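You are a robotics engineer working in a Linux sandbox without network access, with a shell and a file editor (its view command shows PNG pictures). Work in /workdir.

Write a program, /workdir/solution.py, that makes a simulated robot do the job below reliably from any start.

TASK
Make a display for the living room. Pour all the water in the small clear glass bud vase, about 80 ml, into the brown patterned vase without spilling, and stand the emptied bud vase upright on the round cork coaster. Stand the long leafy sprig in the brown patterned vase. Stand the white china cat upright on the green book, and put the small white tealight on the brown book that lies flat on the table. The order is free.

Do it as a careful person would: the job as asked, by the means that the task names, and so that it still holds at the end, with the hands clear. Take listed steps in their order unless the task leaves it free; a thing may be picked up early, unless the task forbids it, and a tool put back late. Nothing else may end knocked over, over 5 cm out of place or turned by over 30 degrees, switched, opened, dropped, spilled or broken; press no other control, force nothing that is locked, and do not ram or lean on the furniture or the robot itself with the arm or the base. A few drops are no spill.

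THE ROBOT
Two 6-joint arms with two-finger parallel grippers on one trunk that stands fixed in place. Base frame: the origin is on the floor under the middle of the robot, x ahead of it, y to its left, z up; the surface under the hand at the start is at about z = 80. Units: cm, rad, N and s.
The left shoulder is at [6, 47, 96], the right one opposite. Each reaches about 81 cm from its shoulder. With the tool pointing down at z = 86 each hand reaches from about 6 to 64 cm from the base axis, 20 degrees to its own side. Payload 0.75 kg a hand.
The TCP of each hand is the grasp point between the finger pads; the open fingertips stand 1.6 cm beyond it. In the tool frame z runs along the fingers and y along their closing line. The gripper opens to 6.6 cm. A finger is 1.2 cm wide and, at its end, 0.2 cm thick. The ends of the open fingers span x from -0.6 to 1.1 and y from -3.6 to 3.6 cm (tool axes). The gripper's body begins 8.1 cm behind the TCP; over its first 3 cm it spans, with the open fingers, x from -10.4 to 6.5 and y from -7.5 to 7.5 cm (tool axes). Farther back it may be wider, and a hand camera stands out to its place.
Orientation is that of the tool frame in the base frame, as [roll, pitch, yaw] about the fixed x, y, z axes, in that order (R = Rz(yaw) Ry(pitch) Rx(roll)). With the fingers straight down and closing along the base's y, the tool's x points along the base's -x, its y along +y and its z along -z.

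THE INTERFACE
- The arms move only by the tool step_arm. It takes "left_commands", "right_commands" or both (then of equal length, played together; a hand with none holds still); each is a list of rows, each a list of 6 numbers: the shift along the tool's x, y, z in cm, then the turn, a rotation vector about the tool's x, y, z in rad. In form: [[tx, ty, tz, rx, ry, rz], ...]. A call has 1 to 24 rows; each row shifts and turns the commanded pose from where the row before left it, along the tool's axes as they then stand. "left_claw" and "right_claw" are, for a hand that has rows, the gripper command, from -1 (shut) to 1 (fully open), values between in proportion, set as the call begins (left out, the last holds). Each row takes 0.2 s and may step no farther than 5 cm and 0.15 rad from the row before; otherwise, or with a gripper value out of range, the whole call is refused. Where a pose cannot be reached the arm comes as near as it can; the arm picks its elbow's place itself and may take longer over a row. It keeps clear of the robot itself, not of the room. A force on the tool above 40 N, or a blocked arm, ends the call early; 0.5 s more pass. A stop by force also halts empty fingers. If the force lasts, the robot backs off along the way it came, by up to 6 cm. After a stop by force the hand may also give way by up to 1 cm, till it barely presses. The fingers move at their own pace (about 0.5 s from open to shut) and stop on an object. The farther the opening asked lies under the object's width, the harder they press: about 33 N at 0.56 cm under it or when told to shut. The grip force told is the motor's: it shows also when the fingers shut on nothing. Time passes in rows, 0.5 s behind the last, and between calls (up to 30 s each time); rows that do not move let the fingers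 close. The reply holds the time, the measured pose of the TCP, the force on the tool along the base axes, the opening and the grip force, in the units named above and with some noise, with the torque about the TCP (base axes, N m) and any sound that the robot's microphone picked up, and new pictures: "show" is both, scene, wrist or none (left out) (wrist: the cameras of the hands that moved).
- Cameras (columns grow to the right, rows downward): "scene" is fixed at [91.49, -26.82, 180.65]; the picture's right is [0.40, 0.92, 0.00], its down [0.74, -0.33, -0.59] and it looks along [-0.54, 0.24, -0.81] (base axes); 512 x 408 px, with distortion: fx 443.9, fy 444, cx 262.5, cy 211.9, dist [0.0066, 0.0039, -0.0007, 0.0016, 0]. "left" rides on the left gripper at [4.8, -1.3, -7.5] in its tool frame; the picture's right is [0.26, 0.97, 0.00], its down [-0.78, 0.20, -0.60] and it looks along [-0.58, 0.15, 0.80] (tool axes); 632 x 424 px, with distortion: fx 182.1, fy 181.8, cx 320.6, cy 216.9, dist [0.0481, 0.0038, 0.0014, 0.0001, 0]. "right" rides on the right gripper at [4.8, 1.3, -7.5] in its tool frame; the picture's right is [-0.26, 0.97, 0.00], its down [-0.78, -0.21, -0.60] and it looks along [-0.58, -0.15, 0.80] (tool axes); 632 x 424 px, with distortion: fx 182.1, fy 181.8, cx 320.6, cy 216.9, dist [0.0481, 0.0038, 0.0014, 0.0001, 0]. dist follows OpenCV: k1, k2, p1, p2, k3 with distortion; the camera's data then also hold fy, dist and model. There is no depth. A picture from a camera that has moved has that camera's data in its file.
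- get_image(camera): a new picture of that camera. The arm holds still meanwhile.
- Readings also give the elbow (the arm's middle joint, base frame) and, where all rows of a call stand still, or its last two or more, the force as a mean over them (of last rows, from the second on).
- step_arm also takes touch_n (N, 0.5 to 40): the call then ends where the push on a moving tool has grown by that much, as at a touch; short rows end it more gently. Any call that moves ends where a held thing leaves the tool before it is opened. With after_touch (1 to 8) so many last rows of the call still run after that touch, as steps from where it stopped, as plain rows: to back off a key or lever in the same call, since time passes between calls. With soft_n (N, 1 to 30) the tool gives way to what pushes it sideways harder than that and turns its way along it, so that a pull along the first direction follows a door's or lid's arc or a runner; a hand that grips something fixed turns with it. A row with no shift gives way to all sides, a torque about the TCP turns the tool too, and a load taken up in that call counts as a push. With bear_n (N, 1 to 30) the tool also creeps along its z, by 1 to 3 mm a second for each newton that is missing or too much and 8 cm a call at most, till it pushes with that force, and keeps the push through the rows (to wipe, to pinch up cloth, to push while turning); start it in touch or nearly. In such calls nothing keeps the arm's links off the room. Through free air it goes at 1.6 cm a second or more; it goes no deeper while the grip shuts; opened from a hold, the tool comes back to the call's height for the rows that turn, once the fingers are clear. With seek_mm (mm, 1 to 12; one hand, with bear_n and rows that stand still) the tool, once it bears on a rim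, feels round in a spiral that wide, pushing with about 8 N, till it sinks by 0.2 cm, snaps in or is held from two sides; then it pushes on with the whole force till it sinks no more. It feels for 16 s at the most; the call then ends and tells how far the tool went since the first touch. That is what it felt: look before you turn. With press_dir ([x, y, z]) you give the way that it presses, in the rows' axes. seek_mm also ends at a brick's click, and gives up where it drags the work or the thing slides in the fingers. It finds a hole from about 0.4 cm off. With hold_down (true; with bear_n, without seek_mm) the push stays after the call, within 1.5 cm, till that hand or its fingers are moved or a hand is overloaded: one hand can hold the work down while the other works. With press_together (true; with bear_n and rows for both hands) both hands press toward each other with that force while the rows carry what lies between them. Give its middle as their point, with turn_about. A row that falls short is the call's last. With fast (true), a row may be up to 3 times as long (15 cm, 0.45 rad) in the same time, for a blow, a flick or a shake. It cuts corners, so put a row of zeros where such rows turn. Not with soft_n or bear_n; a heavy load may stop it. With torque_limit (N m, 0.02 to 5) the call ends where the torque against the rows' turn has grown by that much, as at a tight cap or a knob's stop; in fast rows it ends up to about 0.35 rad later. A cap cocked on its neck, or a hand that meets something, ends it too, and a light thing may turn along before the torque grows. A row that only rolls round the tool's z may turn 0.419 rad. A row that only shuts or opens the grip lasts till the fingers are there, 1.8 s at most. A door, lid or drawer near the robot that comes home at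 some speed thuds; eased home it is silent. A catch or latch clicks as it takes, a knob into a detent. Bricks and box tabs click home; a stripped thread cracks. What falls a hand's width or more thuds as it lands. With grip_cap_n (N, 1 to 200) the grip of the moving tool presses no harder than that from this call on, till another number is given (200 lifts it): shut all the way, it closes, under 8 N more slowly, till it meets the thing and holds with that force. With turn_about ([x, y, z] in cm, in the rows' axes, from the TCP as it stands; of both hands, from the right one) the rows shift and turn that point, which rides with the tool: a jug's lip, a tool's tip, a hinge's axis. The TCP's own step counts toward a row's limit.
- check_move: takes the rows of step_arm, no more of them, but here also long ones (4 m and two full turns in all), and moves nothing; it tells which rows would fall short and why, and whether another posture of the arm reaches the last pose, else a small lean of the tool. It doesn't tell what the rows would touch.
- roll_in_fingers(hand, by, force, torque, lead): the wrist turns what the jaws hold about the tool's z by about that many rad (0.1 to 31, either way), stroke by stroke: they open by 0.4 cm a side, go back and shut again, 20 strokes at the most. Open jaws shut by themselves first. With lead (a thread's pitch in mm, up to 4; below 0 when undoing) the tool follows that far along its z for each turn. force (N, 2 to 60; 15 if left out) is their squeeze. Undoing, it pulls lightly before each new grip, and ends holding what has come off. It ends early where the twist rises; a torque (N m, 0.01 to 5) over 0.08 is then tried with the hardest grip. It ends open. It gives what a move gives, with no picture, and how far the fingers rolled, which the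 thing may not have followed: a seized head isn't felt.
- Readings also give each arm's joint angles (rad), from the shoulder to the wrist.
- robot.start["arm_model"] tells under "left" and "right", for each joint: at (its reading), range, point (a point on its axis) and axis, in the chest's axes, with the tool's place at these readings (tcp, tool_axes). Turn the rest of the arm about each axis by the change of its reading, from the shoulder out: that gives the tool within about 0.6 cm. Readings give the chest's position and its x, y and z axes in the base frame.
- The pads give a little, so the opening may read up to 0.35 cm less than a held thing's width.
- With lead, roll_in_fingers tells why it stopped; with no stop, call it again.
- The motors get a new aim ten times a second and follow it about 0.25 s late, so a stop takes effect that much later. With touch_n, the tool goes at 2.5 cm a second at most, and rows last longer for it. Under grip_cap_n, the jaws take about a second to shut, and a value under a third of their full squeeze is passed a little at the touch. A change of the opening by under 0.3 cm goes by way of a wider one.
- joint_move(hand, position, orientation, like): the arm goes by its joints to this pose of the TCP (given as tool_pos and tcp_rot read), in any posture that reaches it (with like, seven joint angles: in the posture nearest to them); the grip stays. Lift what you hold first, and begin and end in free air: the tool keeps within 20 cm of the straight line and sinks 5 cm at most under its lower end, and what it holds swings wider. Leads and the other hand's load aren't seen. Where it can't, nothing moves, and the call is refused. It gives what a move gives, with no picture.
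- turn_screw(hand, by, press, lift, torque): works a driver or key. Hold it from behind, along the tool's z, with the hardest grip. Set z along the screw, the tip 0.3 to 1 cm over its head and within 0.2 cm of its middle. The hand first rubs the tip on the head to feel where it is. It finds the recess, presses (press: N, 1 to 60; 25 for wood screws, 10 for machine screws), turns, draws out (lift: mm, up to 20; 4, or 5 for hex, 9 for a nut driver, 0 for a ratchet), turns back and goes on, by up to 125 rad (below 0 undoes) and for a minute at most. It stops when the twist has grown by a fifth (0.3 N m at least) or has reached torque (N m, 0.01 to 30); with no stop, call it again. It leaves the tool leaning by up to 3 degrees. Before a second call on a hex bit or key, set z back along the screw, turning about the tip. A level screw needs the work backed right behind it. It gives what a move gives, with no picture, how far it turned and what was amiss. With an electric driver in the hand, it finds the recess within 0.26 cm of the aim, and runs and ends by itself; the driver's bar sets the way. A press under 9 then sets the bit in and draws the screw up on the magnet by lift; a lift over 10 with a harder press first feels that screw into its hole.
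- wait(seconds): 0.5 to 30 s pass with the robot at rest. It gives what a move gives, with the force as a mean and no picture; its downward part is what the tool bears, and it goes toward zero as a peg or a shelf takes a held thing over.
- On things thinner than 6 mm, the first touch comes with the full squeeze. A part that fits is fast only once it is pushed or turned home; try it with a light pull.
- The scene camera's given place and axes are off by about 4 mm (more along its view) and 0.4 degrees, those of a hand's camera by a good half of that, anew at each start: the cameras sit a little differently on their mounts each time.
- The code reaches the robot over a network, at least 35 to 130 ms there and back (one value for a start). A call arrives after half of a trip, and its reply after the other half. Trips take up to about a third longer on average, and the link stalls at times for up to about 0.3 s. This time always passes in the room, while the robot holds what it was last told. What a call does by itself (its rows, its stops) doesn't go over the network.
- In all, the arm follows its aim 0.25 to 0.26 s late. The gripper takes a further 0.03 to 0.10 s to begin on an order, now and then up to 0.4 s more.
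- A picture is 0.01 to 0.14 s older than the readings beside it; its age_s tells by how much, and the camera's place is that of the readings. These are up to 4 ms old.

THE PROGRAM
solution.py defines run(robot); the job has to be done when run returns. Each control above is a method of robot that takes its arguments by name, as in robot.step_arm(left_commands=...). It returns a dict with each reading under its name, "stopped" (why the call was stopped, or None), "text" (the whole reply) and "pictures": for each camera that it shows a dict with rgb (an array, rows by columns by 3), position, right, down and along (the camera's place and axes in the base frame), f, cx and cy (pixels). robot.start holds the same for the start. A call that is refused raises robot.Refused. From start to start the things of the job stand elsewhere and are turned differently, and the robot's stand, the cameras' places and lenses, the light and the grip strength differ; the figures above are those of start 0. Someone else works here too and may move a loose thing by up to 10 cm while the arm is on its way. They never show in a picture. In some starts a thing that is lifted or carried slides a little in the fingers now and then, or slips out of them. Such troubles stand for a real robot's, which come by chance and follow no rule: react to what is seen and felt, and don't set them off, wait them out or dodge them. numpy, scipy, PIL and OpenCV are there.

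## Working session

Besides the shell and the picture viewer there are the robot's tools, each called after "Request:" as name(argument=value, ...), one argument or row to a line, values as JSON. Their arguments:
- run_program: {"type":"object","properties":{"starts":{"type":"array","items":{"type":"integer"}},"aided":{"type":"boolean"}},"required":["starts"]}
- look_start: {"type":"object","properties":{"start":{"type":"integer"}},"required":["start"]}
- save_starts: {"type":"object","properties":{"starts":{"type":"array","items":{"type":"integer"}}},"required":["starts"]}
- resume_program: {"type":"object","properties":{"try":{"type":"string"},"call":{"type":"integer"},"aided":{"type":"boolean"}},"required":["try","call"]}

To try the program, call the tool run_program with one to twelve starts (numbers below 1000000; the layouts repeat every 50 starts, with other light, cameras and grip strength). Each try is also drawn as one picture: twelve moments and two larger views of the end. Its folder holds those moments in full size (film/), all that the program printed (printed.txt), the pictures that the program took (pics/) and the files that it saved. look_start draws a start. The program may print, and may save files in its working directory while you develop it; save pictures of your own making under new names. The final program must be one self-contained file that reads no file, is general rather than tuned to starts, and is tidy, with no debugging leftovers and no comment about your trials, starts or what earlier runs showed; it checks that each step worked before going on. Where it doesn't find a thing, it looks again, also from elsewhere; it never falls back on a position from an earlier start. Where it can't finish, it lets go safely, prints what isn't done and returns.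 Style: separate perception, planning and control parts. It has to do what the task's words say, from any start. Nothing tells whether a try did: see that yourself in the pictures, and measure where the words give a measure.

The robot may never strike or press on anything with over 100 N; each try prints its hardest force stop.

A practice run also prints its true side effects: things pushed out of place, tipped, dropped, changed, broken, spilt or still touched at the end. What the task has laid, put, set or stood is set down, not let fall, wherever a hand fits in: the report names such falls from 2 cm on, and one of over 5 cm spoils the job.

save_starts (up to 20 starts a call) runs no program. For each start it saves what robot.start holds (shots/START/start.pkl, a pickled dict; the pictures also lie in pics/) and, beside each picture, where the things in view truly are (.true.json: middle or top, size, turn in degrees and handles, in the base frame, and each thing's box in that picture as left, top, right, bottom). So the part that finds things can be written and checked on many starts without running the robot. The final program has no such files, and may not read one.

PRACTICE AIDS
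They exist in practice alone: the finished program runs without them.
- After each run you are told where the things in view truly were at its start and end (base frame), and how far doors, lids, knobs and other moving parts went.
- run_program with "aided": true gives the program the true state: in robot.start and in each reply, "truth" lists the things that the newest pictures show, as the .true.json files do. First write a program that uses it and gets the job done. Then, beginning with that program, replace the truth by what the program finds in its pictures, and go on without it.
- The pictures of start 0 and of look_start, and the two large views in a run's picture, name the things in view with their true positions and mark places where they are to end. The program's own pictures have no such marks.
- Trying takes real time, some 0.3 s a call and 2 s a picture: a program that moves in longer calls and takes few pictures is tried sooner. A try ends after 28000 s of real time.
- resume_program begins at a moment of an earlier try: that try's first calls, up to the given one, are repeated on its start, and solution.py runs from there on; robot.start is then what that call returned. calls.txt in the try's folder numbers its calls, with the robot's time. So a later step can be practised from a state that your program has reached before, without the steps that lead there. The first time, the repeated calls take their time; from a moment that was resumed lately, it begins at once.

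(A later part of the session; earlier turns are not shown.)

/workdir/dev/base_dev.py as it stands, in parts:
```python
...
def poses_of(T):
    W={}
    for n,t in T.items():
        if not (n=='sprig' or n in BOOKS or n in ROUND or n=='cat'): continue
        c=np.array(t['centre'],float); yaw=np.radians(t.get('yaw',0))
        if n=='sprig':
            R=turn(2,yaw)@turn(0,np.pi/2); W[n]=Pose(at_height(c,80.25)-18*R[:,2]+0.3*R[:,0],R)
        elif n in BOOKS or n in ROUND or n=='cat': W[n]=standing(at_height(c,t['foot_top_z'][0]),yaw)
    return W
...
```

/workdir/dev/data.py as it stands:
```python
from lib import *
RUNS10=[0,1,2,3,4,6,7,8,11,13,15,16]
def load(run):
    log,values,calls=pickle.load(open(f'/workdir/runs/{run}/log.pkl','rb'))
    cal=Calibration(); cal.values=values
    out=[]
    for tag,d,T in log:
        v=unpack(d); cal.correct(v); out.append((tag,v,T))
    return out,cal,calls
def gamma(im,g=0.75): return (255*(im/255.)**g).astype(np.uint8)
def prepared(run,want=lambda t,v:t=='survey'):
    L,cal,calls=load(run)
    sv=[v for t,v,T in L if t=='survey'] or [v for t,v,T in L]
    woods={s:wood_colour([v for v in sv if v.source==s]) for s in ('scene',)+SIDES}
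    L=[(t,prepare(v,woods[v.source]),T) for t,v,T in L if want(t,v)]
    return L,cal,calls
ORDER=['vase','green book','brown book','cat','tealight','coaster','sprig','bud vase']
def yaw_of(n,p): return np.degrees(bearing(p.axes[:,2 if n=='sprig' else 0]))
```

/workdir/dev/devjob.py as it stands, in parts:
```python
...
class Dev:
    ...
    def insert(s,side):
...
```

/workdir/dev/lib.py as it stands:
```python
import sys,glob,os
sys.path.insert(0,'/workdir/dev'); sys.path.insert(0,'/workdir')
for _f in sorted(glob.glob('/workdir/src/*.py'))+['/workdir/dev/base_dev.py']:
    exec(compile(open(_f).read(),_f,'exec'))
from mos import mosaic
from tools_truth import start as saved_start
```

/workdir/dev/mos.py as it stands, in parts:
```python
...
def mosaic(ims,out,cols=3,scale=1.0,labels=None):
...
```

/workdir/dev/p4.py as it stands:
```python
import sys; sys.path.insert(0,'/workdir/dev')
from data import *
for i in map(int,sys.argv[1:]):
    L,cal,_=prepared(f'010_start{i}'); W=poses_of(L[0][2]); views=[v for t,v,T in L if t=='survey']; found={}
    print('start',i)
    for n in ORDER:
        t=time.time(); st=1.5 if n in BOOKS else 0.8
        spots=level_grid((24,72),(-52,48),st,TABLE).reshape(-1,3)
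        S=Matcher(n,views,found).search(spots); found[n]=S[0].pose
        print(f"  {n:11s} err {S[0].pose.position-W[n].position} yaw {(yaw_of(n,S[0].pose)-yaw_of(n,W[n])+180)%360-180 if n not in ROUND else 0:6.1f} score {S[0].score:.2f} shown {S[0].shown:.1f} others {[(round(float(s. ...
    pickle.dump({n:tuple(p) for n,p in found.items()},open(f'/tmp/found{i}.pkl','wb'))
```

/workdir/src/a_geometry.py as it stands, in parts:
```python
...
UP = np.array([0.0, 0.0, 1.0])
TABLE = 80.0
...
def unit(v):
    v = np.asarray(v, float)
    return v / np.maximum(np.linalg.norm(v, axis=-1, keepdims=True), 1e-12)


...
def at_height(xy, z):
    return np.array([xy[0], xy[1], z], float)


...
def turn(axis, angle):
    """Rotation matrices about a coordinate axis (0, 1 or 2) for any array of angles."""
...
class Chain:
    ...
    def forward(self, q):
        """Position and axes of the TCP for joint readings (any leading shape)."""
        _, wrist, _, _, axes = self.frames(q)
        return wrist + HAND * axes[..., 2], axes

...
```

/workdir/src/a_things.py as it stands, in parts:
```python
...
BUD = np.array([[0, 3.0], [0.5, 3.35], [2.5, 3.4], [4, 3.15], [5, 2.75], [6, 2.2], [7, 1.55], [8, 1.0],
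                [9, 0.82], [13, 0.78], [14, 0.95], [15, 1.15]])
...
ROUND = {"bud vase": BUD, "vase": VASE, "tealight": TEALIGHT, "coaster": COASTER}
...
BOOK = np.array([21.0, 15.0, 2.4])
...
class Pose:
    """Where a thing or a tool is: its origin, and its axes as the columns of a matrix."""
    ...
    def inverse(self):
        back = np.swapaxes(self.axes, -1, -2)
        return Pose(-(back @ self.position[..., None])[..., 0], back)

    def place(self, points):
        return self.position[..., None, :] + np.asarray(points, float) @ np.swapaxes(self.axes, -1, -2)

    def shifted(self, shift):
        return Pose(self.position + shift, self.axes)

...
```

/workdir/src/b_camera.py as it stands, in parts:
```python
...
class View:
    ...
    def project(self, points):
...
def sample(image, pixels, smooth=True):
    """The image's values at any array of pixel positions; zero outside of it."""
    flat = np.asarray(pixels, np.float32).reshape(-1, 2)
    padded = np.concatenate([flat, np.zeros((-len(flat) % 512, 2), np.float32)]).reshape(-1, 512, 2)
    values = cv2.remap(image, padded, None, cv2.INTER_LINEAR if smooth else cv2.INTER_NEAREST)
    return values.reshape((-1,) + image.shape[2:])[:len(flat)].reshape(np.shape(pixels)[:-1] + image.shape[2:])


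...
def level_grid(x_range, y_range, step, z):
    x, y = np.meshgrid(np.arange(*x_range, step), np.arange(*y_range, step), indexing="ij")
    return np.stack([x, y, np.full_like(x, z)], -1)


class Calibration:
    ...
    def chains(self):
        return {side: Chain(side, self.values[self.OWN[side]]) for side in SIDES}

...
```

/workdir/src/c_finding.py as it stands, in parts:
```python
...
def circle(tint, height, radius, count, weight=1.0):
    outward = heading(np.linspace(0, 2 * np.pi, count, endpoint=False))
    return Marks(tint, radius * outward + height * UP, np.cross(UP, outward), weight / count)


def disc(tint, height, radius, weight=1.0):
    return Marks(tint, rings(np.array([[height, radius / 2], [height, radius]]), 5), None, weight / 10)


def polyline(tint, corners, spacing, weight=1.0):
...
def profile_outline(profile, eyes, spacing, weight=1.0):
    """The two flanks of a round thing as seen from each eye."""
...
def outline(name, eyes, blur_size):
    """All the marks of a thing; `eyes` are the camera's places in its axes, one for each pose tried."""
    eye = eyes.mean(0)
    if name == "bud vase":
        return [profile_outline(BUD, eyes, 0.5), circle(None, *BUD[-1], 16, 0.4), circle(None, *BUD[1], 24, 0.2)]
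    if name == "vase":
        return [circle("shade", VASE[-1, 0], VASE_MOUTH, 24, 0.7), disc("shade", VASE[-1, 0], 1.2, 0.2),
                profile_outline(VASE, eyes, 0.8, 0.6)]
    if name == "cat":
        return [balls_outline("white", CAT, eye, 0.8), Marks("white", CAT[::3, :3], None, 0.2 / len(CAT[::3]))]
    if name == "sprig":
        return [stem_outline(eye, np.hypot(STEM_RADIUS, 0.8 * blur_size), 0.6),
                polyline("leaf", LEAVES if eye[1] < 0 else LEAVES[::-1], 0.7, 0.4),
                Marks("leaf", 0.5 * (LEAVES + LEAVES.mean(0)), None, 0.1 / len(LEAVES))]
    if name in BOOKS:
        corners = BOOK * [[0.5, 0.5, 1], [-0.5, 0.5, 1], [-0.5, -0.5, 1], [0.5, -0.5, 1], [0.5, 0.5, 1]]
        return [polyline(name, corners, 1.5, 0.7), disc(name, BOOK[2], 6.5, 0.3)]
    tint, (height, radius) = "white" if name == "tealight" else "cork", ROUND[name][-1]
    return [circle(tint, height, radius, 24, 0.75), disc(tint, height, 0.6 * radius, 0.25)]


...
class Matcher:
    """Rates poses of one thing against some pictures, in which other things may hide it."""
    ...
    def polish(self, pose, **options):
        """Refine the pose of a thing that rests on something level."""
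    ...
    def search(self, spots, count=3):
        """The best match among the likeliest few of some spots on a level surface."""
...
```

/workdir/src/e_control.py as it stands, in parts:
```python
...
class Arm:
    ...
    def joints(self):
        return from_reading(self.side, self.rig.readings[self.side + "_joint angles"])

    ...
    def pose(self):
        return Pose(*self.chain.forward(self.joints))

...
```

```bash
cd /workdir && python3 - <<'E'
s=open('src/c_finding.py').read()
s=s.replace("return [polyline(name, corners, 1.5, 0.7), disc(name, BOOK[2], 6.5, 0.3)]","return [polyline(name, corners, 1.5, 0.45), polyline(None, corners, 1.5, 0.45), disc(name, BOOK[2], 6.5, 0.1)]")
open('src/c_finding.py','w').write(s)
s=open('dev/base_dev.py').read()
s=s.replace("Pose(at_height(c,80.25)-18*R[:,2]+0.3*R[:,0],R)","Pose(at_height(c,80.35)-18*R[:,2]-0.1*R[:,0],R)")
open('dev/base_dev.py','w').write(s)
E
export OMP_NUM_THREADS=1 OPENBLAS_NUM_THREADS=1; (for i in 0 1 2 3 4 6; do python3 dev/p4.py $i; done > /tmp/o1 &  for i in 7 8 11 13 15 16; do python3 dev/p4.py $i; done > /tmp/o2; wait); cat /tmp/o1 | sed 's/ \+/ /g' | sed -n '10,$p'; grep brown /tmp/o2 | sed 's/ \+/ /g'; free -m
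```

```text
               total        used        free      shared  buff/cache   available
Mem:            3984         488        3527          13         185        3496
Swap:              0           0           0bash:  4166 Killed                     python3 dev/p4.py $i
bash:  4165 Killed                     python3 dev/p4.py $i
bash:  4167 Killed                     python3 dev/p4.py $i
bash:  4168 Killed                     python3 dev/p4.py $i
bash:  4170 Killed                     python3 dev/p4.py $i
bash:  4173 Killed                     python3 dev/p4.py $i
bash:  4175 Killed                     python3 dev/p4.py $i
bash:  4176 Killed                     python3 dev/p4.py $i
bash:  4177 Killed                     python3 dev/p4.py $i
bash:  4178 Killed                     python3 dev/p4.py $i
bash:  4179 Killed                     python3 dev/p4.py $i
```

```bash
cd /workdir && export OMP_NUM_THREADS=1 OPENBLAS_NUM_THREADS=1; ls -la runs/010_start0/log.pkl; ps aux --sort=-rss | head -5 | cut -c1-200; cat /sys/fs/cgroup/memory.max 2>/dev/null; python3 - <<'E'
import sys,resource; sys.path.insert(0,'dev')
from data import *
m=lambda t:print(t,resource.getrusage(0).ru_maxrss//1024)
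m('imp'); L,cal,_=prepared('010_start0'); m('prep')
views=[v for t,v,T in L]; M=Matcher('vase',views,{}); m('matcher')
M.search(level_grid((24,72),(-52,48),0.8,TABLE).reshape(-1,3)); m('search')
E
```

```text
-rw-r--r-- 1 agent agent 65292561 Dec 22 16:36 runs/010_start0/log.pkl
USER       PID %CPU %MEM    VSZ   RSS TTY      STAT START   TIME COMMAND
root         1  0.2  0.3  65684 13140 ?        S<Ll 14:03   0:30 /process_api --firecracker-init --addr 0.0.0.0:2024 --max-ws-buffer-size 32768 --block-local-connections --log-vsock-port 5002 --contro
agent     4202  0.0  0.1   7112  4208 ?        R    17:17   0:00 ps aux --sort=-rss
agent      445  0.0  0.0   6116  3596 ?        Ss   14:04   0:00 bash /dev/fd/3
imp 79
prep 396
matcher 396
search 2879
```

```bash
cd /workdir && sed -i 's/return self.position\[..., None, :\] + np.asarray(points, float) @/return self.position[..., None, :] + np.atleast_2d(points) @/' src/a_things.py && export OMP_NUM_THREADS=1 OPENBLAS_NUM_THREADS=1; (for i in 0 1 2 3 4 6; do python3 dev/p4.py $i; done > /tmp/o1 &  for i in 7 8 11 13 15 16; do python3 dev/p4.py $i; done > /tmp/o2; wait); cat /tmp/o1 | sed 's/ \+/ /g' | sed -n '10,$p'; grep brown /tmp/o2 | sed 's/ \+/ /g'
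```

```text
start 1
 vase err [ 0.42 -0.03 0. ] yaw 0.0 score 0.64 shown 9.8 others [] 0.9s
 green book err [ 0.39 -0.11 0. ] yaw -180.0 score 0.66 shown 4.5 others [(0.59, 0), (0.34, 4)] 3.4s
 brown book err [ 0.65 -0.17 0. ] yaw 179.8 score 0.49 shown 3.3 others [(0.33, 5), (0.31, 4)] 2.9s
 cat err [ 0.15 -0.2 0. ] yaw 1.6 score 0.50 shown 5.4 others [(0.5, 0), (0.19, 32)] 2.5s
 tealight err [ 0.39 -0.08 0. ] yaw 0.0 score 0.73 shown 4.6 others [(0.54, 46), (0.49, 28)] 0.8s
 coaster err [ 0.38 -0.29 0. ] yaw 0.0 score 0.59 shown 5.6 others [(0.59, 0), (0.25, 3)] 0.9s
 sprig err [ 0.38 -0.18 0. ] yaw 0.4 score 0.54 shown 4.8 others [(0.54, 0), (0.54, 0)] 8.5s
 bud vase err [ 0.51 -0.08 0. ] yaw 0.0 score 0.49 shown 8.6 others [] 2.0s
start 2
 vase err [-0.19 0.44 0. ] yaw 0.0 score 0.69 shown 9.4 others [] 0.9s
 green book err [-0.57 0.33 0. ] yaw -179.6 score 0.67 shown 4.7 others [(0.44, 5), (0.41, 5)] 3.0s
 brown book err [0.17 0.26 0. ] yaw -179.8 score 0.55 shown 3.0 others [(0.4, 5), (0.27, 11)] 2.9s
 cat err [-0.65 0.52 0. ] yaw 0.3 score 0.52 shown 4.8 others [(0.52, 0), (0.18, 30)] 2.5s
 tealight err [-0.36 0.38 0. ] yaw 0.0 score 0.74 shown 5.3 others [(0.53, 49), (0.47, 46)] 0.9s
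 coaster err [-0.11 0.24 0. ] yaw 0.0 score 0.62 shown 5.2 others [(0.62, 0), (0.23, 3)] 1.1s
 sprig err [-0.44 0.56 0. ] yaw 0.8 score 0.52 shown 4.7 others [(0.52, 0), (0.22, 66)] 8.8s
 bud vase err [-0.04 0.44 0. ] yaw 0.0 score 0.46 shown 6.3 others [] 1.9s
start 3
 vase err [-0.05 0.37 0. ] yaw 0.0 score 0.64 shown 9.5 others [] 0.9s
 green book err [-0.22 0.2 0. ] yaw -179.8 score 0.67 shown 4.7 others [(0.43, 5), (0.41, 5)] 2.9s
 brown book err [0.31 0.39 0. ] yaw -179.8 score 0.54 shown 2.8 others [(0.35, 9), (0.19, 7)] 3.0s
 cat err [-0.26 0.1 0. ] yaw -0.4 score 0.44 shown 5.4 others [(0.44, 0), (0.19, 38)] 2.7s
 tealight err [-0.12 0.32 0. ] yaw 0.0 score 0.71 shown 4.9 others [(0.51, 46), (0.5, 39)] 1.0s
 coaster err [0.06 0.22 0. ] yaw 0.0 score 0.61 shown 4.9 others [(0.61, 0), (0.61, 0)] 1.1s
 sprig err [-0.19 0.4 0. ] yaw 0.6 score 0.53 shown 4.5 others [(0.53, 0), (0.53, 0)] 8.8s
 bud vase err [-0.02 0.4 0. ] yaw 0.0 score 0.45 shown 7.3 others [] 1.9s
start 4
 vase err [0.63 0.43 0. ] yaw 0.0 score 0.63 shown 9.4 others [] 0.9s
 green book err [0.48 0.35 0. ] yaw -180.0 score 0.64 shown 4.7 others [(0.6, 0), (0.34, 4)] 3.1s
 brown book err [0.81 0.35 0. ] yaw -179.8 score 0.54 shown 3.0 others [(0.37, 6), (0.3, 7)] 2.8s
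 cat err [0.28 0.37 0. ] yaw 1.0 score 0.48 shown 5.6 others [(0.47, 0), (0.18, 38)] 2.7s
 tealight err [0.62 0.43 0. ] yaw 0.0 score 0.71 shown 3.9 others [(0.53, 50), (0.49, 54)] 1.0s
 coaster err [0.65 0.19 0. ] yaw 0.0 score 0.56 shown 4.9 others [(0.56, 0), (0.22, 3)] 1.0s
 sprig err [0.56 0.38 0. ] yaw 0.4 score 0.55 shown 4.4 others [(0.55, 0), (0.53, 1)] 9.1s
 bud vase err [0.74 0.55 0. ] yaw 0.0 score 0.47 shown 6.5 others [] 2.0s
start 6
 vase err [-0.06 -0.31 0. ] yaw 0.0 score 0.68 shown 10.3 others [] 0.8s
 green book err [ 0.08 -0.12 0. ] yaw 179.8 score 0.66 shown 4.7 others [(0.44, 5), (0.26, 7)] 2.7s
 brown book err [-0.28 -0.23 0. ] yaw 179.6 score 0.51 shown 4.0 others [(0.35, 5), (0.3, 4)] 2.9s
 cat err [-0.21 -0.03 0. ] yaw 0.3 score 0.51 shown 5.1 others [(0.51, 0), (0.51, 0)] 2.4s
 tealight err [-0.04 -0.24 0. ] yaw 0.0 score 0.74 shown 4.5 others [(0.51, 49), (0.51, 39)] 0.9s
 coaster err [-0.32 -0.48 0. ] yaw 0.0 score 0.58 shown 5.1 others [(0.58, 0), (0.23, 3)] 1.0s
 sprig err [-0.02 -0.4 0. ] yaw 0.0 score 0.52 shown 4.8 others [(0.52, 0), (0.52, 0)] 8.6s
 bud vase err [-0.2 -0.34 0. ] yaw 0.0 score 0.44 shown 8.0 others [] 2.0s
 brown book err [0.52 0.03 0. ] yaw -180.0 score 0.52 shown 3.1 others [(0.35, 5), (0.15, 13)] 2.7s
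 brown book err [-0.13 -0.06 0. ] yaw -180.0 score 0.53 shown 4.1 others [(0.34, 5), (0.17, 9)] 2.7s
 brown book err [-0.44 -0.13 0. ] yaw 180.0 score 0.55 shown 3.6 others [(0.38, 5), (0.15, 12)] 2.8s
 brown book err [-0.4 0.03 0. ] yaw 179.8 score 0.54 shown 3.8 others [(0.35, 5), (0.21, 8)] 3.1s
 brown book err [-0.39 -0.22 0. ] yaw 179.6 score 0.48 shown 3.5 others [(0.3, 5), (0.13, 13)] 2.8s
 brown book err [ 0.02 -0.3 0. ] yaw 179.8 score 0.52 shown 3.3 others [(0.32, 9), (0.19, 8)] 2.8s
```

```bash
cd /workdir && cat >> dev/data.py <<'E'
def gauge(found,W):
    ns=['vase','tealight','coaster','bud vase','green book','sprig']
    A=np.array([W[n].position[:2] for n in ns]); B=np.array([found[n].position[:2] for n in ns])
    a,b=A-A.mean(0),B-B.mean(0); th=np.arctan2((a[:,0]*b[:,1]-a[:,1]*b[:,0]).sum(),(a*b).sum()); R=turn(2,th)
    return Pose(np.r_[B.mean(0),0]-R@np.r_[A.mean(0),0],R)
E
cat > dev/p5.py <<'E'
import sys; sys.path.insert(0,'/workdir/dev')
from data import *
for i in map(int,sys.argv[1:]):
    L,cal,_=prepared(f'010_start{i}',lambda t,v:v.source!='scene' and t!='survey'); found={n:Pose(*p) for n,p in pickle.load(open(f'/tmp/found{i}.pkl','rb')).items()}
    W0=poses_of(load(f'010_start{i}')[0][0][2]); G=gauge(found,W0)
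    print('start',i)
    for n in ('cat','tealight','bud vase','sprig'):
        ref=None; out=''
        for t,v,T in L:
            if t==n+' pre':
                W={k:G*p for k,p in poses_of(T).items()}; s=Matcher(n,[v],W).polish(W[n].shifted([0.4,-0.3,0])); tool=Pose(*cal.chains[v.source].forward(v.joints[v.source]))
                base=(found[n].position-(G*W0[n]).position)
                out+=f' pre{(s.pose.place([0,0,17*(n=="sprig")])-W[n].place([0,0,17*(n=="sprig")]))[0,:2]-base[:2]} y{(yaw_of(n,s.pose)-yaw_of(n,W[n])+180)%360-180 if n not in ROUND else 0:.0f} s{s.score:.2f} w{s.shown:.2f}'
            elif t in (n+' shut',n+' above',n+' down') or (n=='bud vase' and t in('pour 74','pour 142')):
                p=Pose(*cal.chains[v.source].forward(v.joints[v.source])).inverse().place(G.place(T[n]['centre']))[0]
                if ref is None: ref=p; out+=f' | {p}'
                else: out+=f' {(p-ref).round(1)}'
        print(' ',n,out)
E
export OMP_NUM_THREADS=1 OPENBLAS_NUM_THREADS=1; (for i in 0 1 2 3 4 6; do python3 dev/p5.py $i; done > /tmp/o1 &  for i in 7 8 11 13 15 16; do python3 dev/p5.py $i; done > /tmp/o2; wait); cat /tmp/o1 /tmp/o2| sed 's/ \+/ /g; s/\[ /[/g; s/ \]/]/g; s/0\./\./g'
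```

```text
start 0
 cat pre[.46 -.21] y-1 s.35 w.88 | [-.2 -.51 3.5] [.2 . .1] [.2 . .]
 tealight pre[.78 1.3] y0 s.65 w.96 pre[-.09 .15] y0 s.69 w.95 pre[-.04 .11] y0 s.70 w.94 | [.1 -.13 1.13] [. .2 -.1] [.1 .2 -.1]
 bud vase pre[.04 -.05] y0 s.47 w1.22 | [2.84 -.04 .9] [.1 .1 .2] [-.1 .1 .1] [-. -. .2] [-. -. .2]
 sprig pre[.24 .35] y3 s.26 w.20 | [.98 -.18 1.39] [-.2 -.1 .1] [-.2 .1 .1]
start 1
 cat pre[.2 .01] y2 s.37 w.89 | [.75 .53 3.53] [.1 -.1 .] [.2 -.2 -.]
 tealight pre[.02 -.04] y0 s.52 w.92 | [.7 .07 .99] [-.1 -.2 .6] [-.1 -.2 .5]
 bud vase pre[-.02 -.07] y0 s.51 w1.22 | [2.88 -.15 .9] [.2 .1 .1] [.1 -.1 .1] [-. .3 .2] [-. .3 .1]
 sprig pre[.11 .52] y-1 s.29 w.22 | [1.07 .02 .89] [-.1 -.2 -.] [-.1 -.2 .]
start 2
 cat pre[.09 -.05] y1 s.29 w.88 | [.94 .5 3.53] [-. .1 .] [.1 . -.1]
 tealight pre[-.03 .04] y0 s.68 w.92 | [.09 -.03 .92] [-.1 .1 .2] [. .1 .2]
 bud vase pre[-.62 -.04] y0 s.49 w1.16 | [2.87 -.05 .78] [.2 -.1 -.3] [.2 . -.3] [.2 -.1 -.3] [.2 -.1 -.3]
 sprig 
start 3
 cat pre[.49 .04] y-1 s.39 w.89 | [1.01 .72 3.74] [.1 -.1 -.] [. -.1 -.]
 tealight pre[.02 .05] y0 s.54 w.92 | [.36 -.05 .84] [.2 -.1 -.] [.2 -. -.]
 bud vase pre[-.07 -.07] y0 s.52 w1.20 | [2.93 .11 .76] [.1 -.1 -.2] [.3 . -.1] [.4 -.2 -.3] [.3 -.2 -.2]
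 sprig pre[.08 -1.03] y-0 s.40 w.31 | [-.02 .05 1.25]
start 4
 cat pre[.39 -.23] y4 s.36 w.88 | [1.32 .64 3.74] [. . .6] [.2 . .5]
 tealight pre[.04 -.11] y0 s.68 w.94 | [-.21 .08 1.35] [. . .] [. -.1 .]
 bud vase pre[-.27 -.18] y0 s.49 w1.21 | [2.45 -.08 1.43] [.3 . .1] [.3 .1 .1] [.4 .1 .1] [.4 .1 .1]
 sprig pre[.05 -.66] y0 s.35 w.28 | [.1 .18 1.07] [-.2 -. .1] [-.2 -. .2]
start 6
 cat pre[.01 -.03] y-3 s.39 w.88 | [-.31 -.53 3.75] [.1 . .2] [.2 . .2]
 tealight pre[.03 .05] y0 s.63 w.93 | [.7 -. .86] [. . .] [. . .]
 bud vase pre[-.5 -.23] y0 s.50 w1.15 | [2.91 -.04 .3] [-.1 . -.8] [.3 -.1 -.9]
 sprig 
start 7
 cat pre[.21 -.09] y-2 s.38 w.88 | [-.51 -.63 3.7] [. .1 .] [-. .1 .1]
 tealight pre[.19 -.56] y0 s.57 w.92 pre[.01 .05] y0 s.70 w.86 pre[.02 .09] y0 s.70 w.93 | [.37 -.2 1.28] [-.2 .1 .] [-.3 -. -.]
 bud vase pre[-.22 -.08] y0 s.49 w1.16 | [2.8 -.16 .99] [.1 .2 .] [.1 .3 .] [. .3 .1] [-. .3 .1]
 sprig pre[.07 .45] y3 s.28 w.29 | [.73 -.35 1.05] [. .4 -.] [-. .5 .1]
start 8
 cat pre[.15 -.04] y2 s.39 w.90 | [2.18 .58 3.46] [. . -.] [.1 .1 -.]
 tealight pre[-.03 -.09] y0 s.68 w.95 | [.66 .09 .68] [-.1 -.3 .] [-. -.2 .1]
 bud vase pre[-.38 -.15] y0 s.48 w1.17 | [3.12 .2 .46] [-.1 -.3 .2] [-.2 -.2 .1] [-.1 -.3 .2] [-.1 -.4 .1]
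 sprig pre[.2 .35] y4 s.26 w.22 | [.47 .85 1.03] [-3.1 13.4 23.8] [-13.3 12.8 14.5]
start 11
 cat pre[.07 -.05] y-1 s.44 w.88 | [-.05 -.74 3.75] [. .1 .1] [. . .]
 tealight pre[.02 -.06] y0 s.59 w.92 | [-.07 .05 .75] [.1 -.1 .] [.2 -.1 .]
 bud vase pre[.02 -.08] y0 s.45 w1.17 | [3.1 -.05 .18] [.1 . .1] [-.1 .2 .] [. -. .1] [-. . .1]
 sprig pre[.21 .41] y4 s.29 w.22 | [.92 1.25 .78] [-33.3 11.3 19.6] [-16.1 11. 11.8]
start 13
 cat pre[.04 -.08] y0 s.32 w.89 | [.7 .71 3.71] pre[.04 -.17] y0 s.38 w.89 [.4 -.2 -.1] [.5 -.2 .] [.5 -.3 -.]
 tealight pre[.03 .06] y0 s.66 w.93 | [.71 .1 1.16] [.1 -.1 -.] [.2 -.2 -.1]
 bud vase pre[-.02 .07] y0 s.46 w1.17 | [3.11 -.02 .08] [.6 -.1 .1] [.5 -.2 .2] [.9 .1 -.1] [.7 .1 -.2]
 sprig pre[.19 .54] y4 s.28 w.22 | [1.3 .02 1.48] [-29.8 13.4 24.4] [-13.5 13. 15.]
start 15
 cat pre[.3 -.07] y1 s.39 w.89 | [.87 .48 3.57] [-. -. .] [-. . .]
 tealight pre[-.1 .03] y0 s.67 w.93 | [.57 -.01 .84] [.2 -. .8] [.2 -.1 .6]
 bud vase pre[-.45 -.25] y0 s.47 w1.15 | [3.08 -.03 .35] [2.8 -.7 1.1] [2.7 -.7 1.1] [2.6 -.3 1.3] [.3 . .5]
 sprig pre[.06 .36] y3 s.26 w.23 | [1.94 .3 .9] [-35.4 24.2 18.6] [-21.4 23.5 7.1]
start 16
 cat pre[.21 -.09] y-2 s.39 w.87 | [-.11 -.65 3.91] [-.1 -. -.1] [-.1 -.1 -.2]
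 tealight pre[.03 -.01] y0 s.65 w.92 | [.65 .03 .92] [-.2 -.1 .] [-.2 -. .]
 bud vase pre[-.59 .03] y0 s.47 w1.17 | [2.93 -.01 .58] [-.1 -.1 -.] [-.3 -.1 .] [-.1 -.1 -.1] [-.2 . -.]
 sprig pre[-. -1.3] y-0 s.39 w.31 | [-.66 .03 1.23] [.1 .1 -.] [.2 -.1 .]
```

```bash
cd /workdir && for i in 15 13 6; do echo == $i; grep -A12 "bud vase grasp" runs/010_start$i/printed.txt | sed 's/ \+/ /g; s/err \[[^]]*\]//; s/np.float64//g' | cut -c1-150; done; for i in 1 15 4; do echo == $i; grep -E "\| (tealight|cat)" runs/010_start$i/printed.txt | sed 's/ \+/ /g; s/err \[[^]]*\]//' | cut -c1-150; done; grep -l "STOP" runs/010*/printed.txt; grep -h -B2 -A4 "STOP" runs/010*/printed.txt | sed 's/ \+/ /g; s/err \[[^]]*\]//' | cut -c1-170
```

```text
== 15
bud vase grasp 0.34 q [ 0.47 0.23 2.41 -0.44 -0.87 0.17]
 shut: t 216.6 open 1.47 grip 21.9  | bud vase [47.9, -16.0, 87.5] tilt 1 yaw 156.0 in tool [2.97 0.1 0.75]
 lifted: t 218.6 open 1.47 grip 21.5  | bud vase [47.9, -15.9, 90.6] tilt 1 yaw 157.0 in tool [2.83 0.06 0.83]
pour 0.9802684447598393 (1, (1.0471975511965976), (0.5414678096771239), (1.870011806488037))
 pour0: t 231.3 open 1.95 grip 21.5  | bud vase [24.0, -14.0, 89.5] tilt 3 yaw -137.0 in tool [6.09 0.16 1.61]
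 pour 74: t 236.0 open 1.85 grip 21.5  | bud vase [25.4, -13.5, 97.6] tilt 68 yaw -117.0 in tool [ 5.6 -0.8 1.5]
 pour 96: t 238.6 open 1.83 grip 21.7  | bud vase [25.5, -13.4, 101.3] tilt 90 yaw -72.0 in tool [ 5.62 -0.63 1.49]
 pour 116: t 241.3 open 1.85 grip 22.0  | bud vase [26.7, -12.8, 104.7] tilt 110 yaw -24.0 in tool [ 5.63 -0.55 1.54]
 pour 142: t 244.3 open 1.84 grip 21.4  | bud vase [30.0, -11.4, 108.2] tilt 136 yaw -3.0 in tool [ 5.63 -0.56 1.6 ]
 back: t 255.8 open 1.82 grip 22.1  | bud vase [24.9, -13.5, 90.0] tilt 6 yaw -139.0 in tool [ 5.82 -0.85 1.5 ]
 above: t 258.5 open 1.81 grip 22.3  | bud vase [34.1, -22.4, 88.3] tilt 7 yaw -121.0 in tool [ 5.62 -0.73 1.68]
 down: t 263.2 open 1.46 grip 22.0  | bud vase [34.0, -22.6, 88.2] tilt 6 yaw -118.0 in tool [ 3.42 -0.38 0.9 ]
 left: t 268.9 open 5.01 grip 0.0  | bud vase [33.9, -21.9, 88.1] tilt 0 yaw -118.0 in tool [ 2.78 -1.46 7.66]
== 13
bud vase grasp 0.21 q [ 0.36 0.13 2.59 -0. -0.91 0.05]
 shut: t 239.9 open 1.4 grip 23.3  | bud vase [51.1, -30.0, 87.5] tilt 0 yaw -80.0 in tool [ 2.97 -0.18 0.59]
 lifted: t 242.1 open 1.36 grip 23.2  | bud vase [50.9, -30.1, 90.6] tilt 1 yaw -80.0 in tool [ 3.06 -0.16 0.59]
pour 1.2062441190386166 (1, (1.0471975511965976), (0.5448206901550292), (1.7432910919189455))
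 pour0: t 251.4 open 1.37 grip 22.6  | bud vase [36.5, -6.1, 92.2] tilt 2 yaw 5.0 in tool [ 3.6 -0.3 0.11]
 pour 74: t 256.1 open 1.3 grip 22.7  | bud vase [39.9, -5.2, 98.9] tilt 71 yaw -16.0 in tool [ 3.37 -0.26 -0.08]
 pour 96: t 258.8 open 1.3 grip 22.7  | bud vase [40.3, -5.0, 101.2] tilt 93 yaw -91.0 in tool [ 3.3 -0.16 -0.04]
 pour 116: t 261.5 open 1.3 grip 22.5  | bud vase [41.5, -4.6, 103.8] tilt 113 yaw -136.0 in tool [ 3.33 -0.08 -0.03]
 pour 142: t 264.7 open 1.29 grip 23.0  | bud vase [44.4, -3.6, 106.3] tilt 139 yaw -148.0 in tool [3.4 0.09 0.08]
 back: t 276.4 open 1.29 grip 23.4  | bud vase [36.8, -6.0, 92.1] tilt 5 yaw 5.0 in tool [ 3.69 -0.39 0.04]
 above: t 278.0 open 1.27 grip 22.6  | bud vase [34.3, -7.0, 89.6] tilt 6 yaw 20.0 in tool [ 4.05 -0.31 -0.25]
 down: t 283.1 open 1.23 grip 22.5  | bud vase [34.5, -7.0, 88.3] tilt 6 yaw 20.0 in tool [ 3.9 -0.34 -0.4 ]
 left: t 288.8 open 5.02 grip 0.1  | bud vase [34.1, -6.3, 88.1] tilt 0 yaw 20.0 in tool [ 3.79 -0.56 6.68]
== 6
bud vase grasp 0.21 q [ 0.47 0.27 2.34 -0.01 -0.8 0.03]
 shut: t 219.8 open 1.42 grip 19.5  | bud vase [55.3, -22.6, 87.6] tilt 2 yaw -8.0 in tool [2.82 0.18 0.66]
 lifted: t 221.8 open 1.42 grip 20.0  | bud vase [55.1, -22.7, 90.9] tilt 2 yaw -8.0 in tool [2.91 0.15 0.61]
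pour 1.1886606467143652 (1, (1.0471975511965976), (0.5553168296813964), (1.7570001602172853))
 pour0: t 229.6 open 1.41 grip 20.1  | bud vase [49.4, -13.5, 87.8] tilt 25 yaw 41.0 in tool [ 2.63 -0.07 -0.33]
 pour 74: t 234.5 open 1.4 grip 20.0  | bud vase [53.1, -13.4, 89.6] tilt 83 yaw 96.0 in tool [ 2.52 -0.01 -0.2 ]
 pour 96: t 237.1 open 1.36 grip 20.2  | bud vase [53.3, -13.3, 92.0] tilt 104 yaw 120.0 in tool [ 3.03 0.08 -0.22]
 pour 116: t 240.0 open 1.35 grip 19.8  | bud vase [55.0, -13.2, 94.1] tilt 124 yaw 131.0 in tool [ 3. 0.11 -0.35]
 pour 142: t 243.2 open 1.35 grip 20.0  | bud vase [58.3, -12.9, 95.8] tilt 148 yaw 136.0 in tool [ 3.08 0.07 -0.2 ]
 back: t 254.7 open 2.02 grip 19.9  | bud vase [47.2, -13.0, 87.5] tilt 37 yaw 39.0 in tool [ 2.88 0.69 -0.54]
 STOP stopped in row 10 (right hand): the arm was blocked; the commanded pose is now the measured one 257.3
INTERRUPTED []
 lost: t 257.3 open 2.56 grip 19.9  | bud vase [52.5, -18.8, 86.7] tilt 50 yaw 84.0 in tool [2.84 1.35 0.48]
== 1
 shut: t 152.1 open 3.82 grip 33.0  | cat [39.6, 13.8, 85.2] tilt 0 yaw -63.0 in tool [1.05 0.24 3.53]
 lifted: t 154.5 open 3.82 grip 32.9  | cat [39.6, 13.8, 89.6] tilt 0 yaw -63.0 in tool [1.08 0.25 3.55]
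 above: t 157.8 open 3.82 grip 33.2  | cat [33.3, 30.5, 89.4] tilt 0 yaw -30.0 in tool [1.33 0.41 3.53]
 down: t 162.8 open 3.82 grip 33.5  | cat [33.4, 30.5, 87.6] tilt 0 yaw -29.0 in tool [1.31 0.31 3.5 ]
 left: t 169.3 open 6.04 grip 0.1  | cat [33.5, 30.5, 87.5] tilt 0 yaw -30.0 in tool [1.11 0.34 9.71]
 shut: t 186.1 open 3.64 grip 33.1  | tealight [38.9, 5.2, 80.9] tilt 1 yaw 168.0 in tool [ 0.37 -0.18 0.87]
 lifted: t 188.4 open 3.64 grip 32.6  | tealight [38.9, 5.1, 85.5] tilt 1 yaw 167.0 in tool [ 0.24 -0.15 0.93]
 above: t 202.0 open 3.62 grip 32.3  | tealight [32.5, -41.6, 84.7] tilt 1 yaw -17.0 in tool [1.04 0.13 1.75]
 down: t 205.3 open 3.63 grip 32.6  | tealight [32.6, -41.7, 83.2] tilt 0 yaw -17.0 in tool [1.04 0.1 1.67]
 left: t 211.0 open 5.55 grip 0.1  | tealight [32.6, -41.7, 83.2] tilt 0 yaw -17.0 in tool [-0.94 -0.02 6.92]
== 15
 shut: t 149.2 open 3.85 grip 22.0  | cat [45.1, 17.4, 85.2] tilt 1 yaw -31.0 in tool [1.12 0.76 3.57]
 lifted: t 151.4 open 3.85 grip 22.4  | cat [45.1, 17.6, 89.8] tilt 1 yaw -31.0 in tool [1.17 0.81 3.59]
 above: t 155.0 open 3.85 grip 22.0  | cat [33.8, 30.7, 89.6] tilt 1 yaw -29.0 in tool [1.13 0.62 3.61]
 down: t 159.6 open 3.85 grip 22.4  | cat [33.7, 30.7, 87.5] tilt 0 yaw -29.0 in tool [1.11 0.65 3.59]
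 left: t 165.4 open 5.94 grip 0.0  | cat [33.7, 30.7, 87.5] tilt 0 yaw -29.0 in tool [1.1 0.6 9.69]
 shut: t 180.0 open 3.65 grip 21.7  | tealight [30.2, 9.1, 80.9] tilt 0 yaw -13.0 in tool [0.34 0.09 0.9 ]
 lifted: t 182.2 open 3.65 grip 21.4  | tealight [30.2, 9.1, 85.4] tilt 0 yaw -13.0 in tool [0.47 0.07 1.04]
 above: t 194.7 open 3.65 grip 22.8  | tealight [33.6, -41.1, 84.3] tilt 1 yaw -71.0 in tool [0.33 0.16 1.76]
 down: t 198.5 open 3.65 grip 22.4  | tealight [33.9, -41.2, 83.2] tilt 0 yaw -71.0 in tool [0.35 0.1 1.55]
 left: t 204.5 open 5.45 grip 0.1  | tealight [33.9, -41.2, 83.2] tilt 0 yaw -71.0 in tool [1.19 0.17 6.91]
== 4
 shut: t 153.8 open 3.84 grip 33.1  | cat [34.2, 7.5, 85.2] tilt 2 yaw -101.0 in tool [0.87 0.16 3.74]
 lifted: t 156.2 open 3.84 grip 33.1  | cat [34.1, 7.4, 89.8] tilt 1 yaw -101.0 in tool [0.86 0.13 3.71]
 above: t 159.4 open 3.84 grip 32.5  | cat [33.0, 25.6, 89.0] tilt 2 yaw -40.0 in tool [1.49 0.1 4.36]
 down: t 162.7 open 3.84 grip 32.4  | cat [33.1, 25.6, 87.6] tilt 1 yaw -40.0 in tool [1.63 0.08 4.19]
 left: t 168.4 open 6.02 grip 0.1  | cat [33.2, 25.6, 87.5] tilt 0 yaw -40.0 in tool [ 1.21 0.12 10.03]
 shut: t 183.2 open 3.62 grip 32.9  | tealight [38.4, -4.4, 80.9] tilt 2 yaw 142.0 in tool [0.3 0.34 0.93]
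 lifted: t 185.5 open 3.62 grip 32.9  | tealight [38.4, -4.3, 85.5] tilt 2 yaw 142.0 in tool [0.25 0.31 0.93]
 above: t 194.4 open 3.62 grip 33.0  | tealight [31.9, -47.0, 85.0] tilt 3 yaw -140.0 in tool [-0.39 0.9 1.57]
 down: t 199.4 open 3.62 grip 33.1  | tealight [32.2, -46.7, 83.3] tilt 2 yaw -141.0 in tool [-0.35 0.76 1.53]
 left: t 204.9 open 5.48 grip 0.1  | tealight [32.1, -46.7, 83.2] tilt 0 yaw -141.0 in tool [3.33 0.79 6.35]
runs/010_start13/printed.txt
runs/010_start3/printed.txt
runs/010_start6/printed.txt
 shut: t 151.3 open 3.83 grip 22.7  | cat [42.0, 10.2, 85.1] tilt 0 yaw -128.0 in tool [0.96 1.02 3.71]
 lifted: t 153.6 open 3.83 grip 22.8  | cat [42.0, 10.3, 89.7] tilt 0 yaw -128.0 in tool [1.03 0.95 3.68]
 STOP stopped in row 11 (left hand): the held thing left the tool; the commanded pose is now the measured one 156.4
INTERRUPTED []
 lost: t 156.4 open 0.0 grip 18.3  | cat [39.5, 14.1, 85.1] tilt 0 yaw -83.0 in tool [-7.12 -1.5 9.74]
 later: t 159.3 open 0.0 grip 18.1  | cat [39.5, 14.1, 85.1] tilt 0 yaw -83.0 in tool [-6.98 -1.35 9.69]
 MOVED cat [41.4 10.7 80. ] [39.5 14.1 80. ]
--
 MOVED bud vase [ 24.6 -29.6 89.6] [ 810.9 -1262.9 -6001.1]
sprig grasp 0.96 q [0.49 0.99 0.76 0.32 1.08 1.9 ]
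 STOP stopped in row 22 (right hand): the force on the tool passed its limit at 47 N (the readings are from after the stop); the commanded pose is now the measured one 27
INTERRUPTED []
 lost: t 277.2 open 1.5 grip 0.0  | sprig [60.1, -11.0, 80.5] tilt 90 yaw 0.0 in tool [27.01 -1.49 6.86]
 later: t 279.9 open 1.4 grip 0.1  | sprig [60.1, -11.0, 80.5] tilt 90 yaw 0.0 in tool [27.12 -1.62 6.76]
sprig grasp 0.96 q [0.49 0.99 0.76 0.32 1.08 1.9 ]
--
 lifted: t 298.3 open 0.04 grip 25.4  | sprig [60.5, -9.9, 80.5] tilt 90 yaw -1.0 in tool [-1.89 -0.9 6.96]
insert 0.2787375924146559 (np.float64(0.2617993877991494), np.float64(0.0)) 16.624928974026673
 STOP stopped in row 1 (right hand): the held thing left the tool; the commanded pose is now the measured one 299.4
INTERRUPTED []
 lost: t 299.4 open 0.04 grip 24.8  | sprig [60.5, -9.9, 80.5] tilt 90 yaw -1.0 in tool [-1.93 -0.9 7.07]
 later: t 302.1 open 0.04 grip 24.5  | sprig [60.5, -9.9, 80.5] tilt 90 yaw -1.0 in tool [-1.98 -0.96 7.11]
 MOVED sprig [60.4 7. 80.25] [61.11 8.09 80.25]
--
 pour 142: t 243.2 open 1.35 grip 20.0  | bud vase [58.3, -12.9, 95.8] tilt 148 yaw 136.0 in tool [ 3.08 0.07 -0.2 ]
 back: t 254.7 open 2.02 grip 19.9  | bud vase [47.2, -13.0, 87.5] tilt 37 yaw 39.0 in tool [ 2.88 0.69 -0.54]
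 STOP stopped in row 10 (right hand): the arm was blocked; the commanded pose is now the measured one 257.3
INTERRUPTED []
 lost: t 257.3 open 2.56 grip 19.9  | bud vase [52.5, -18.8, 86.7] tilt 50 yaw 84.0 in tool [2.84 1.35 0.48]
 later: t 260.1 open 2.55 grip 19.7  | bud vase [52.5, -18.8, 86.7] tilt 50 yaw 84.0 in tool [2.78 1.32 0.27]
 MOVED bud vase [ 49.4 -13.5 79. ] [ 52.5 -18.8 78.5]
sprig grasp 4.52 q [0.56 1.08 0.66 0.3 0.69 1.85]
 STOP stopped in row 16 (right hand): the held thing left the tool; the commanded pose is now the measured one 270.2
INTERRUPTED []
 lost: t 270.2 open 1.95 grip 0.0  | sprig [70.3, -4.7, 80.5] tilt 90 yaw 9.0 in tool [ 0.11 -5.3 19.78]
 later: t 272.9 open 1.63 grip 0.1  | sprig [70.3, -4.7, 80.5] tilt 90 yaw 9.0 in tool [-0.01 -5.12 19.73]
 MOVED bud vase [ 52.5 -18.8 78.5] [ 58.1 -17.3 77.5]
```

```bash
cd /workdir && python3 - <<'E'
import pickle,glob,re,collections
C=collections.Counter(); ex={}
for f in sorted(glob.glob('runs/010_*/log.pkl')):
    calls=pickle.load(open(f,'rb'))[2]
    for k,(name,kw,r,aims) in enumerate(calls):
        for l in r['text'].split('\n'):
            key=re.sub(r'-?\d+\.?\d*','#',l)
            C[key]+=1; ex.setdefault(key,(f,k,l))
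for k,c in C.most_common(): print(c,ex[k][0][9:-8],ex[k][1],ex[k][2][:330])
print(calls[5][2].keys())
E
grep -n joint_move runs/010_start0/calls.txt | head -3; head -12 runs/010_start0/calls.txt | cut -c1-150
```

```text
1309 start0 0 t: 0.8
1309 start0 0 left_tool_pos: [30.05, 47.03, 119.35]
1309 start0 0 left_tcp_rot: [3.138, -0.007, -3.14]
1309 start0 0 left_contact_force: [-1.9, 1.3, -1.8]
1309 start0 0 left_torque: [-0.1, -0.08, -0.04]
1309 start0 0 left_opening: 6.6
1309 start0 0 left_grip_force: 0.0
1309 start0 0 left_joint angles: [0.002, -0.29, 0.0, 1.417, -0.003, 2.023, 0.002]
1309 start0 0 left_elbow: [3.13, 47.24, 126.42]
1309 start0 0 right_tool_pos: [26.12, -12.53, 119.64]
1309 start0 0 right_tcp_rot: [-3.134, -0.007, -3.138]
1309 start0 0 right_contact_force: [-5.3, -7.2, -11.7]
1309 start0 0 right_torque: [0.11, -0.17, -0.07]
1309 start0 0 right_opening: 6.59
1309 start0 0 right_grip_force: 0.0
1309 start0 0 right_joint angles: [1.04, 0.339, 0.0, 0.62, 0.003, 2.194, 1.038]
1309 start0 0 right_elbow: [13.94, -33.66, 122.23]
1309 start0 0 chest position: [-0.01, 0.0, 95.99]
1309 start0 0 chest axes: [[1.0, 0.0, 0.0], [0.0, 1.0, 0.0], [0.0, 0.0, 1.0]]
876 start0 1 right joints allow a turn about the tool's z of: [2.967, -2.967]
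387 start0 3 left joints allow a turn about the tool's z of: [2.967, -2.967]
211 start0 34 left_mean force: [2.88, -6.21, 2.44]
211 start0 34 right_mean force: [0.25, 1.15, 0.28]
18 start3 92 stops so far: 1, the hardest at 47 N
13 start6 84 stops so far: 1
4 start15 88 right hand out of reach, approached as far as the arm can: row 1 (row 1: the arm can't take that pose from this posture; short by 0.0 cm and 0.052 rad)
2 start3 90 right hand out of reach, approached as far as the arm can: row 20 (row 20: joint 5 at its end (1 is at the shoulder); short by 1.1 cm and 0.07 rad)
2 start3 103 stopped in row 1 (right hand): the held thing left the tool; the commanded pose is now the measured one
1 start13 40 stopped in row 11 (left hand): the held thing left the tool; the commanded pose is now the measured one
1 start3 86 heard: crash
1 start3 92 stopped in row 22 (right hand): the force on the tool passed its limit at 47 N (the readings are from after the stop); the commanded pose is now the measured one
1 start3 102 heard: thud
1 start6 84 stopped in row 10 (right hand): the arm was blocked; the commanded pose is now the measured one
dict_keys(['stopped', 'text', 't', 'left_tool_pos', 'left_tcp_rot', 'left_contact_force', 'left_torque', 'left_opening', 'left_grip_force', 'left_joint angles', 'left_elbow', 'right_tool_pos', 'right_tcp_rot', 'right_contact_force', 'right_torque', 'right_opening', 'right_grip_force', 'right_joint angles', 'right_elbow', "right joints allow a turn about the tool's z of", 'chest position', 'chest axes'])
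1:1 0.8 s joint_move
3:3 6.1 s joint_move
1 0.8 s joint_move
2 5.2 s step_arm
3 6.1 s joint_move
4 9.9 s step_arm
5 10.0 s get_image
6 15.4 s step_arm
7 16.7 s step_arm
8 16.8 s get_image
9 22.3 s step_arm
10 27.7 s step_arm
11 29.3 s step_arm
12 29.4 s get_image
```

```bash
cd /workdir && df -h . | tail -1 && cat > dev/p6.py <<'E'
import sys; sys.path.insert(0,'/workdir/dev')
from data import *
rows=[]
for i in (0,1,2,4,7,8,11,16):
    L,cal,_=prepared(f'010_start{i}',lambda t,v:v.source!='scene' and t in('bud vase pre','bud vase left')); found={n:Pose(*p) for n,p in pickle.load(open(f'/tmp/found{i}.pkl','rb')).items()}
    W0=poses_of(load(f'010_start{i}')[0][0][2]); G=gauge(found,W0)
    for t,v,T in L:
        p=G*poses_of(T)['bud vase']; e=unit((p.position-v.position)*[1,1,0]); side=np.cross(UP,e)
        z,x=np.meshgrid(np.arange(16.5,-1.5,-0.05),np.arange(-4.5,4.5,0.05),indexing='ij')
        P=p.position+z[...,None]*UP+x[...,None]*side
        im=gamma(sample(v.rgb,v.project(P)))[...,::-1].copy()
        m=profile_outline(BUD,p.inverse().place(v.position),0.5); pts=p.place(m.points[0])
        r=pts-v.position; k=((p.position-v.position)@e)/(r@e); Q=v.position+k[:,None]*r-p.position
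        for q in Q: cv2.circle(im,(int(round((q@side+4.5)/0.05)),int(round((16.5-q[2])/0.05))),0,(0,0,255),2)
        rows.append(im)
mosaic(rows,'view/a.png',8,1.3)
E
python3 dev/p6.py
```

```text
/dev/vda        252G  3.4G   78G   5% /
```

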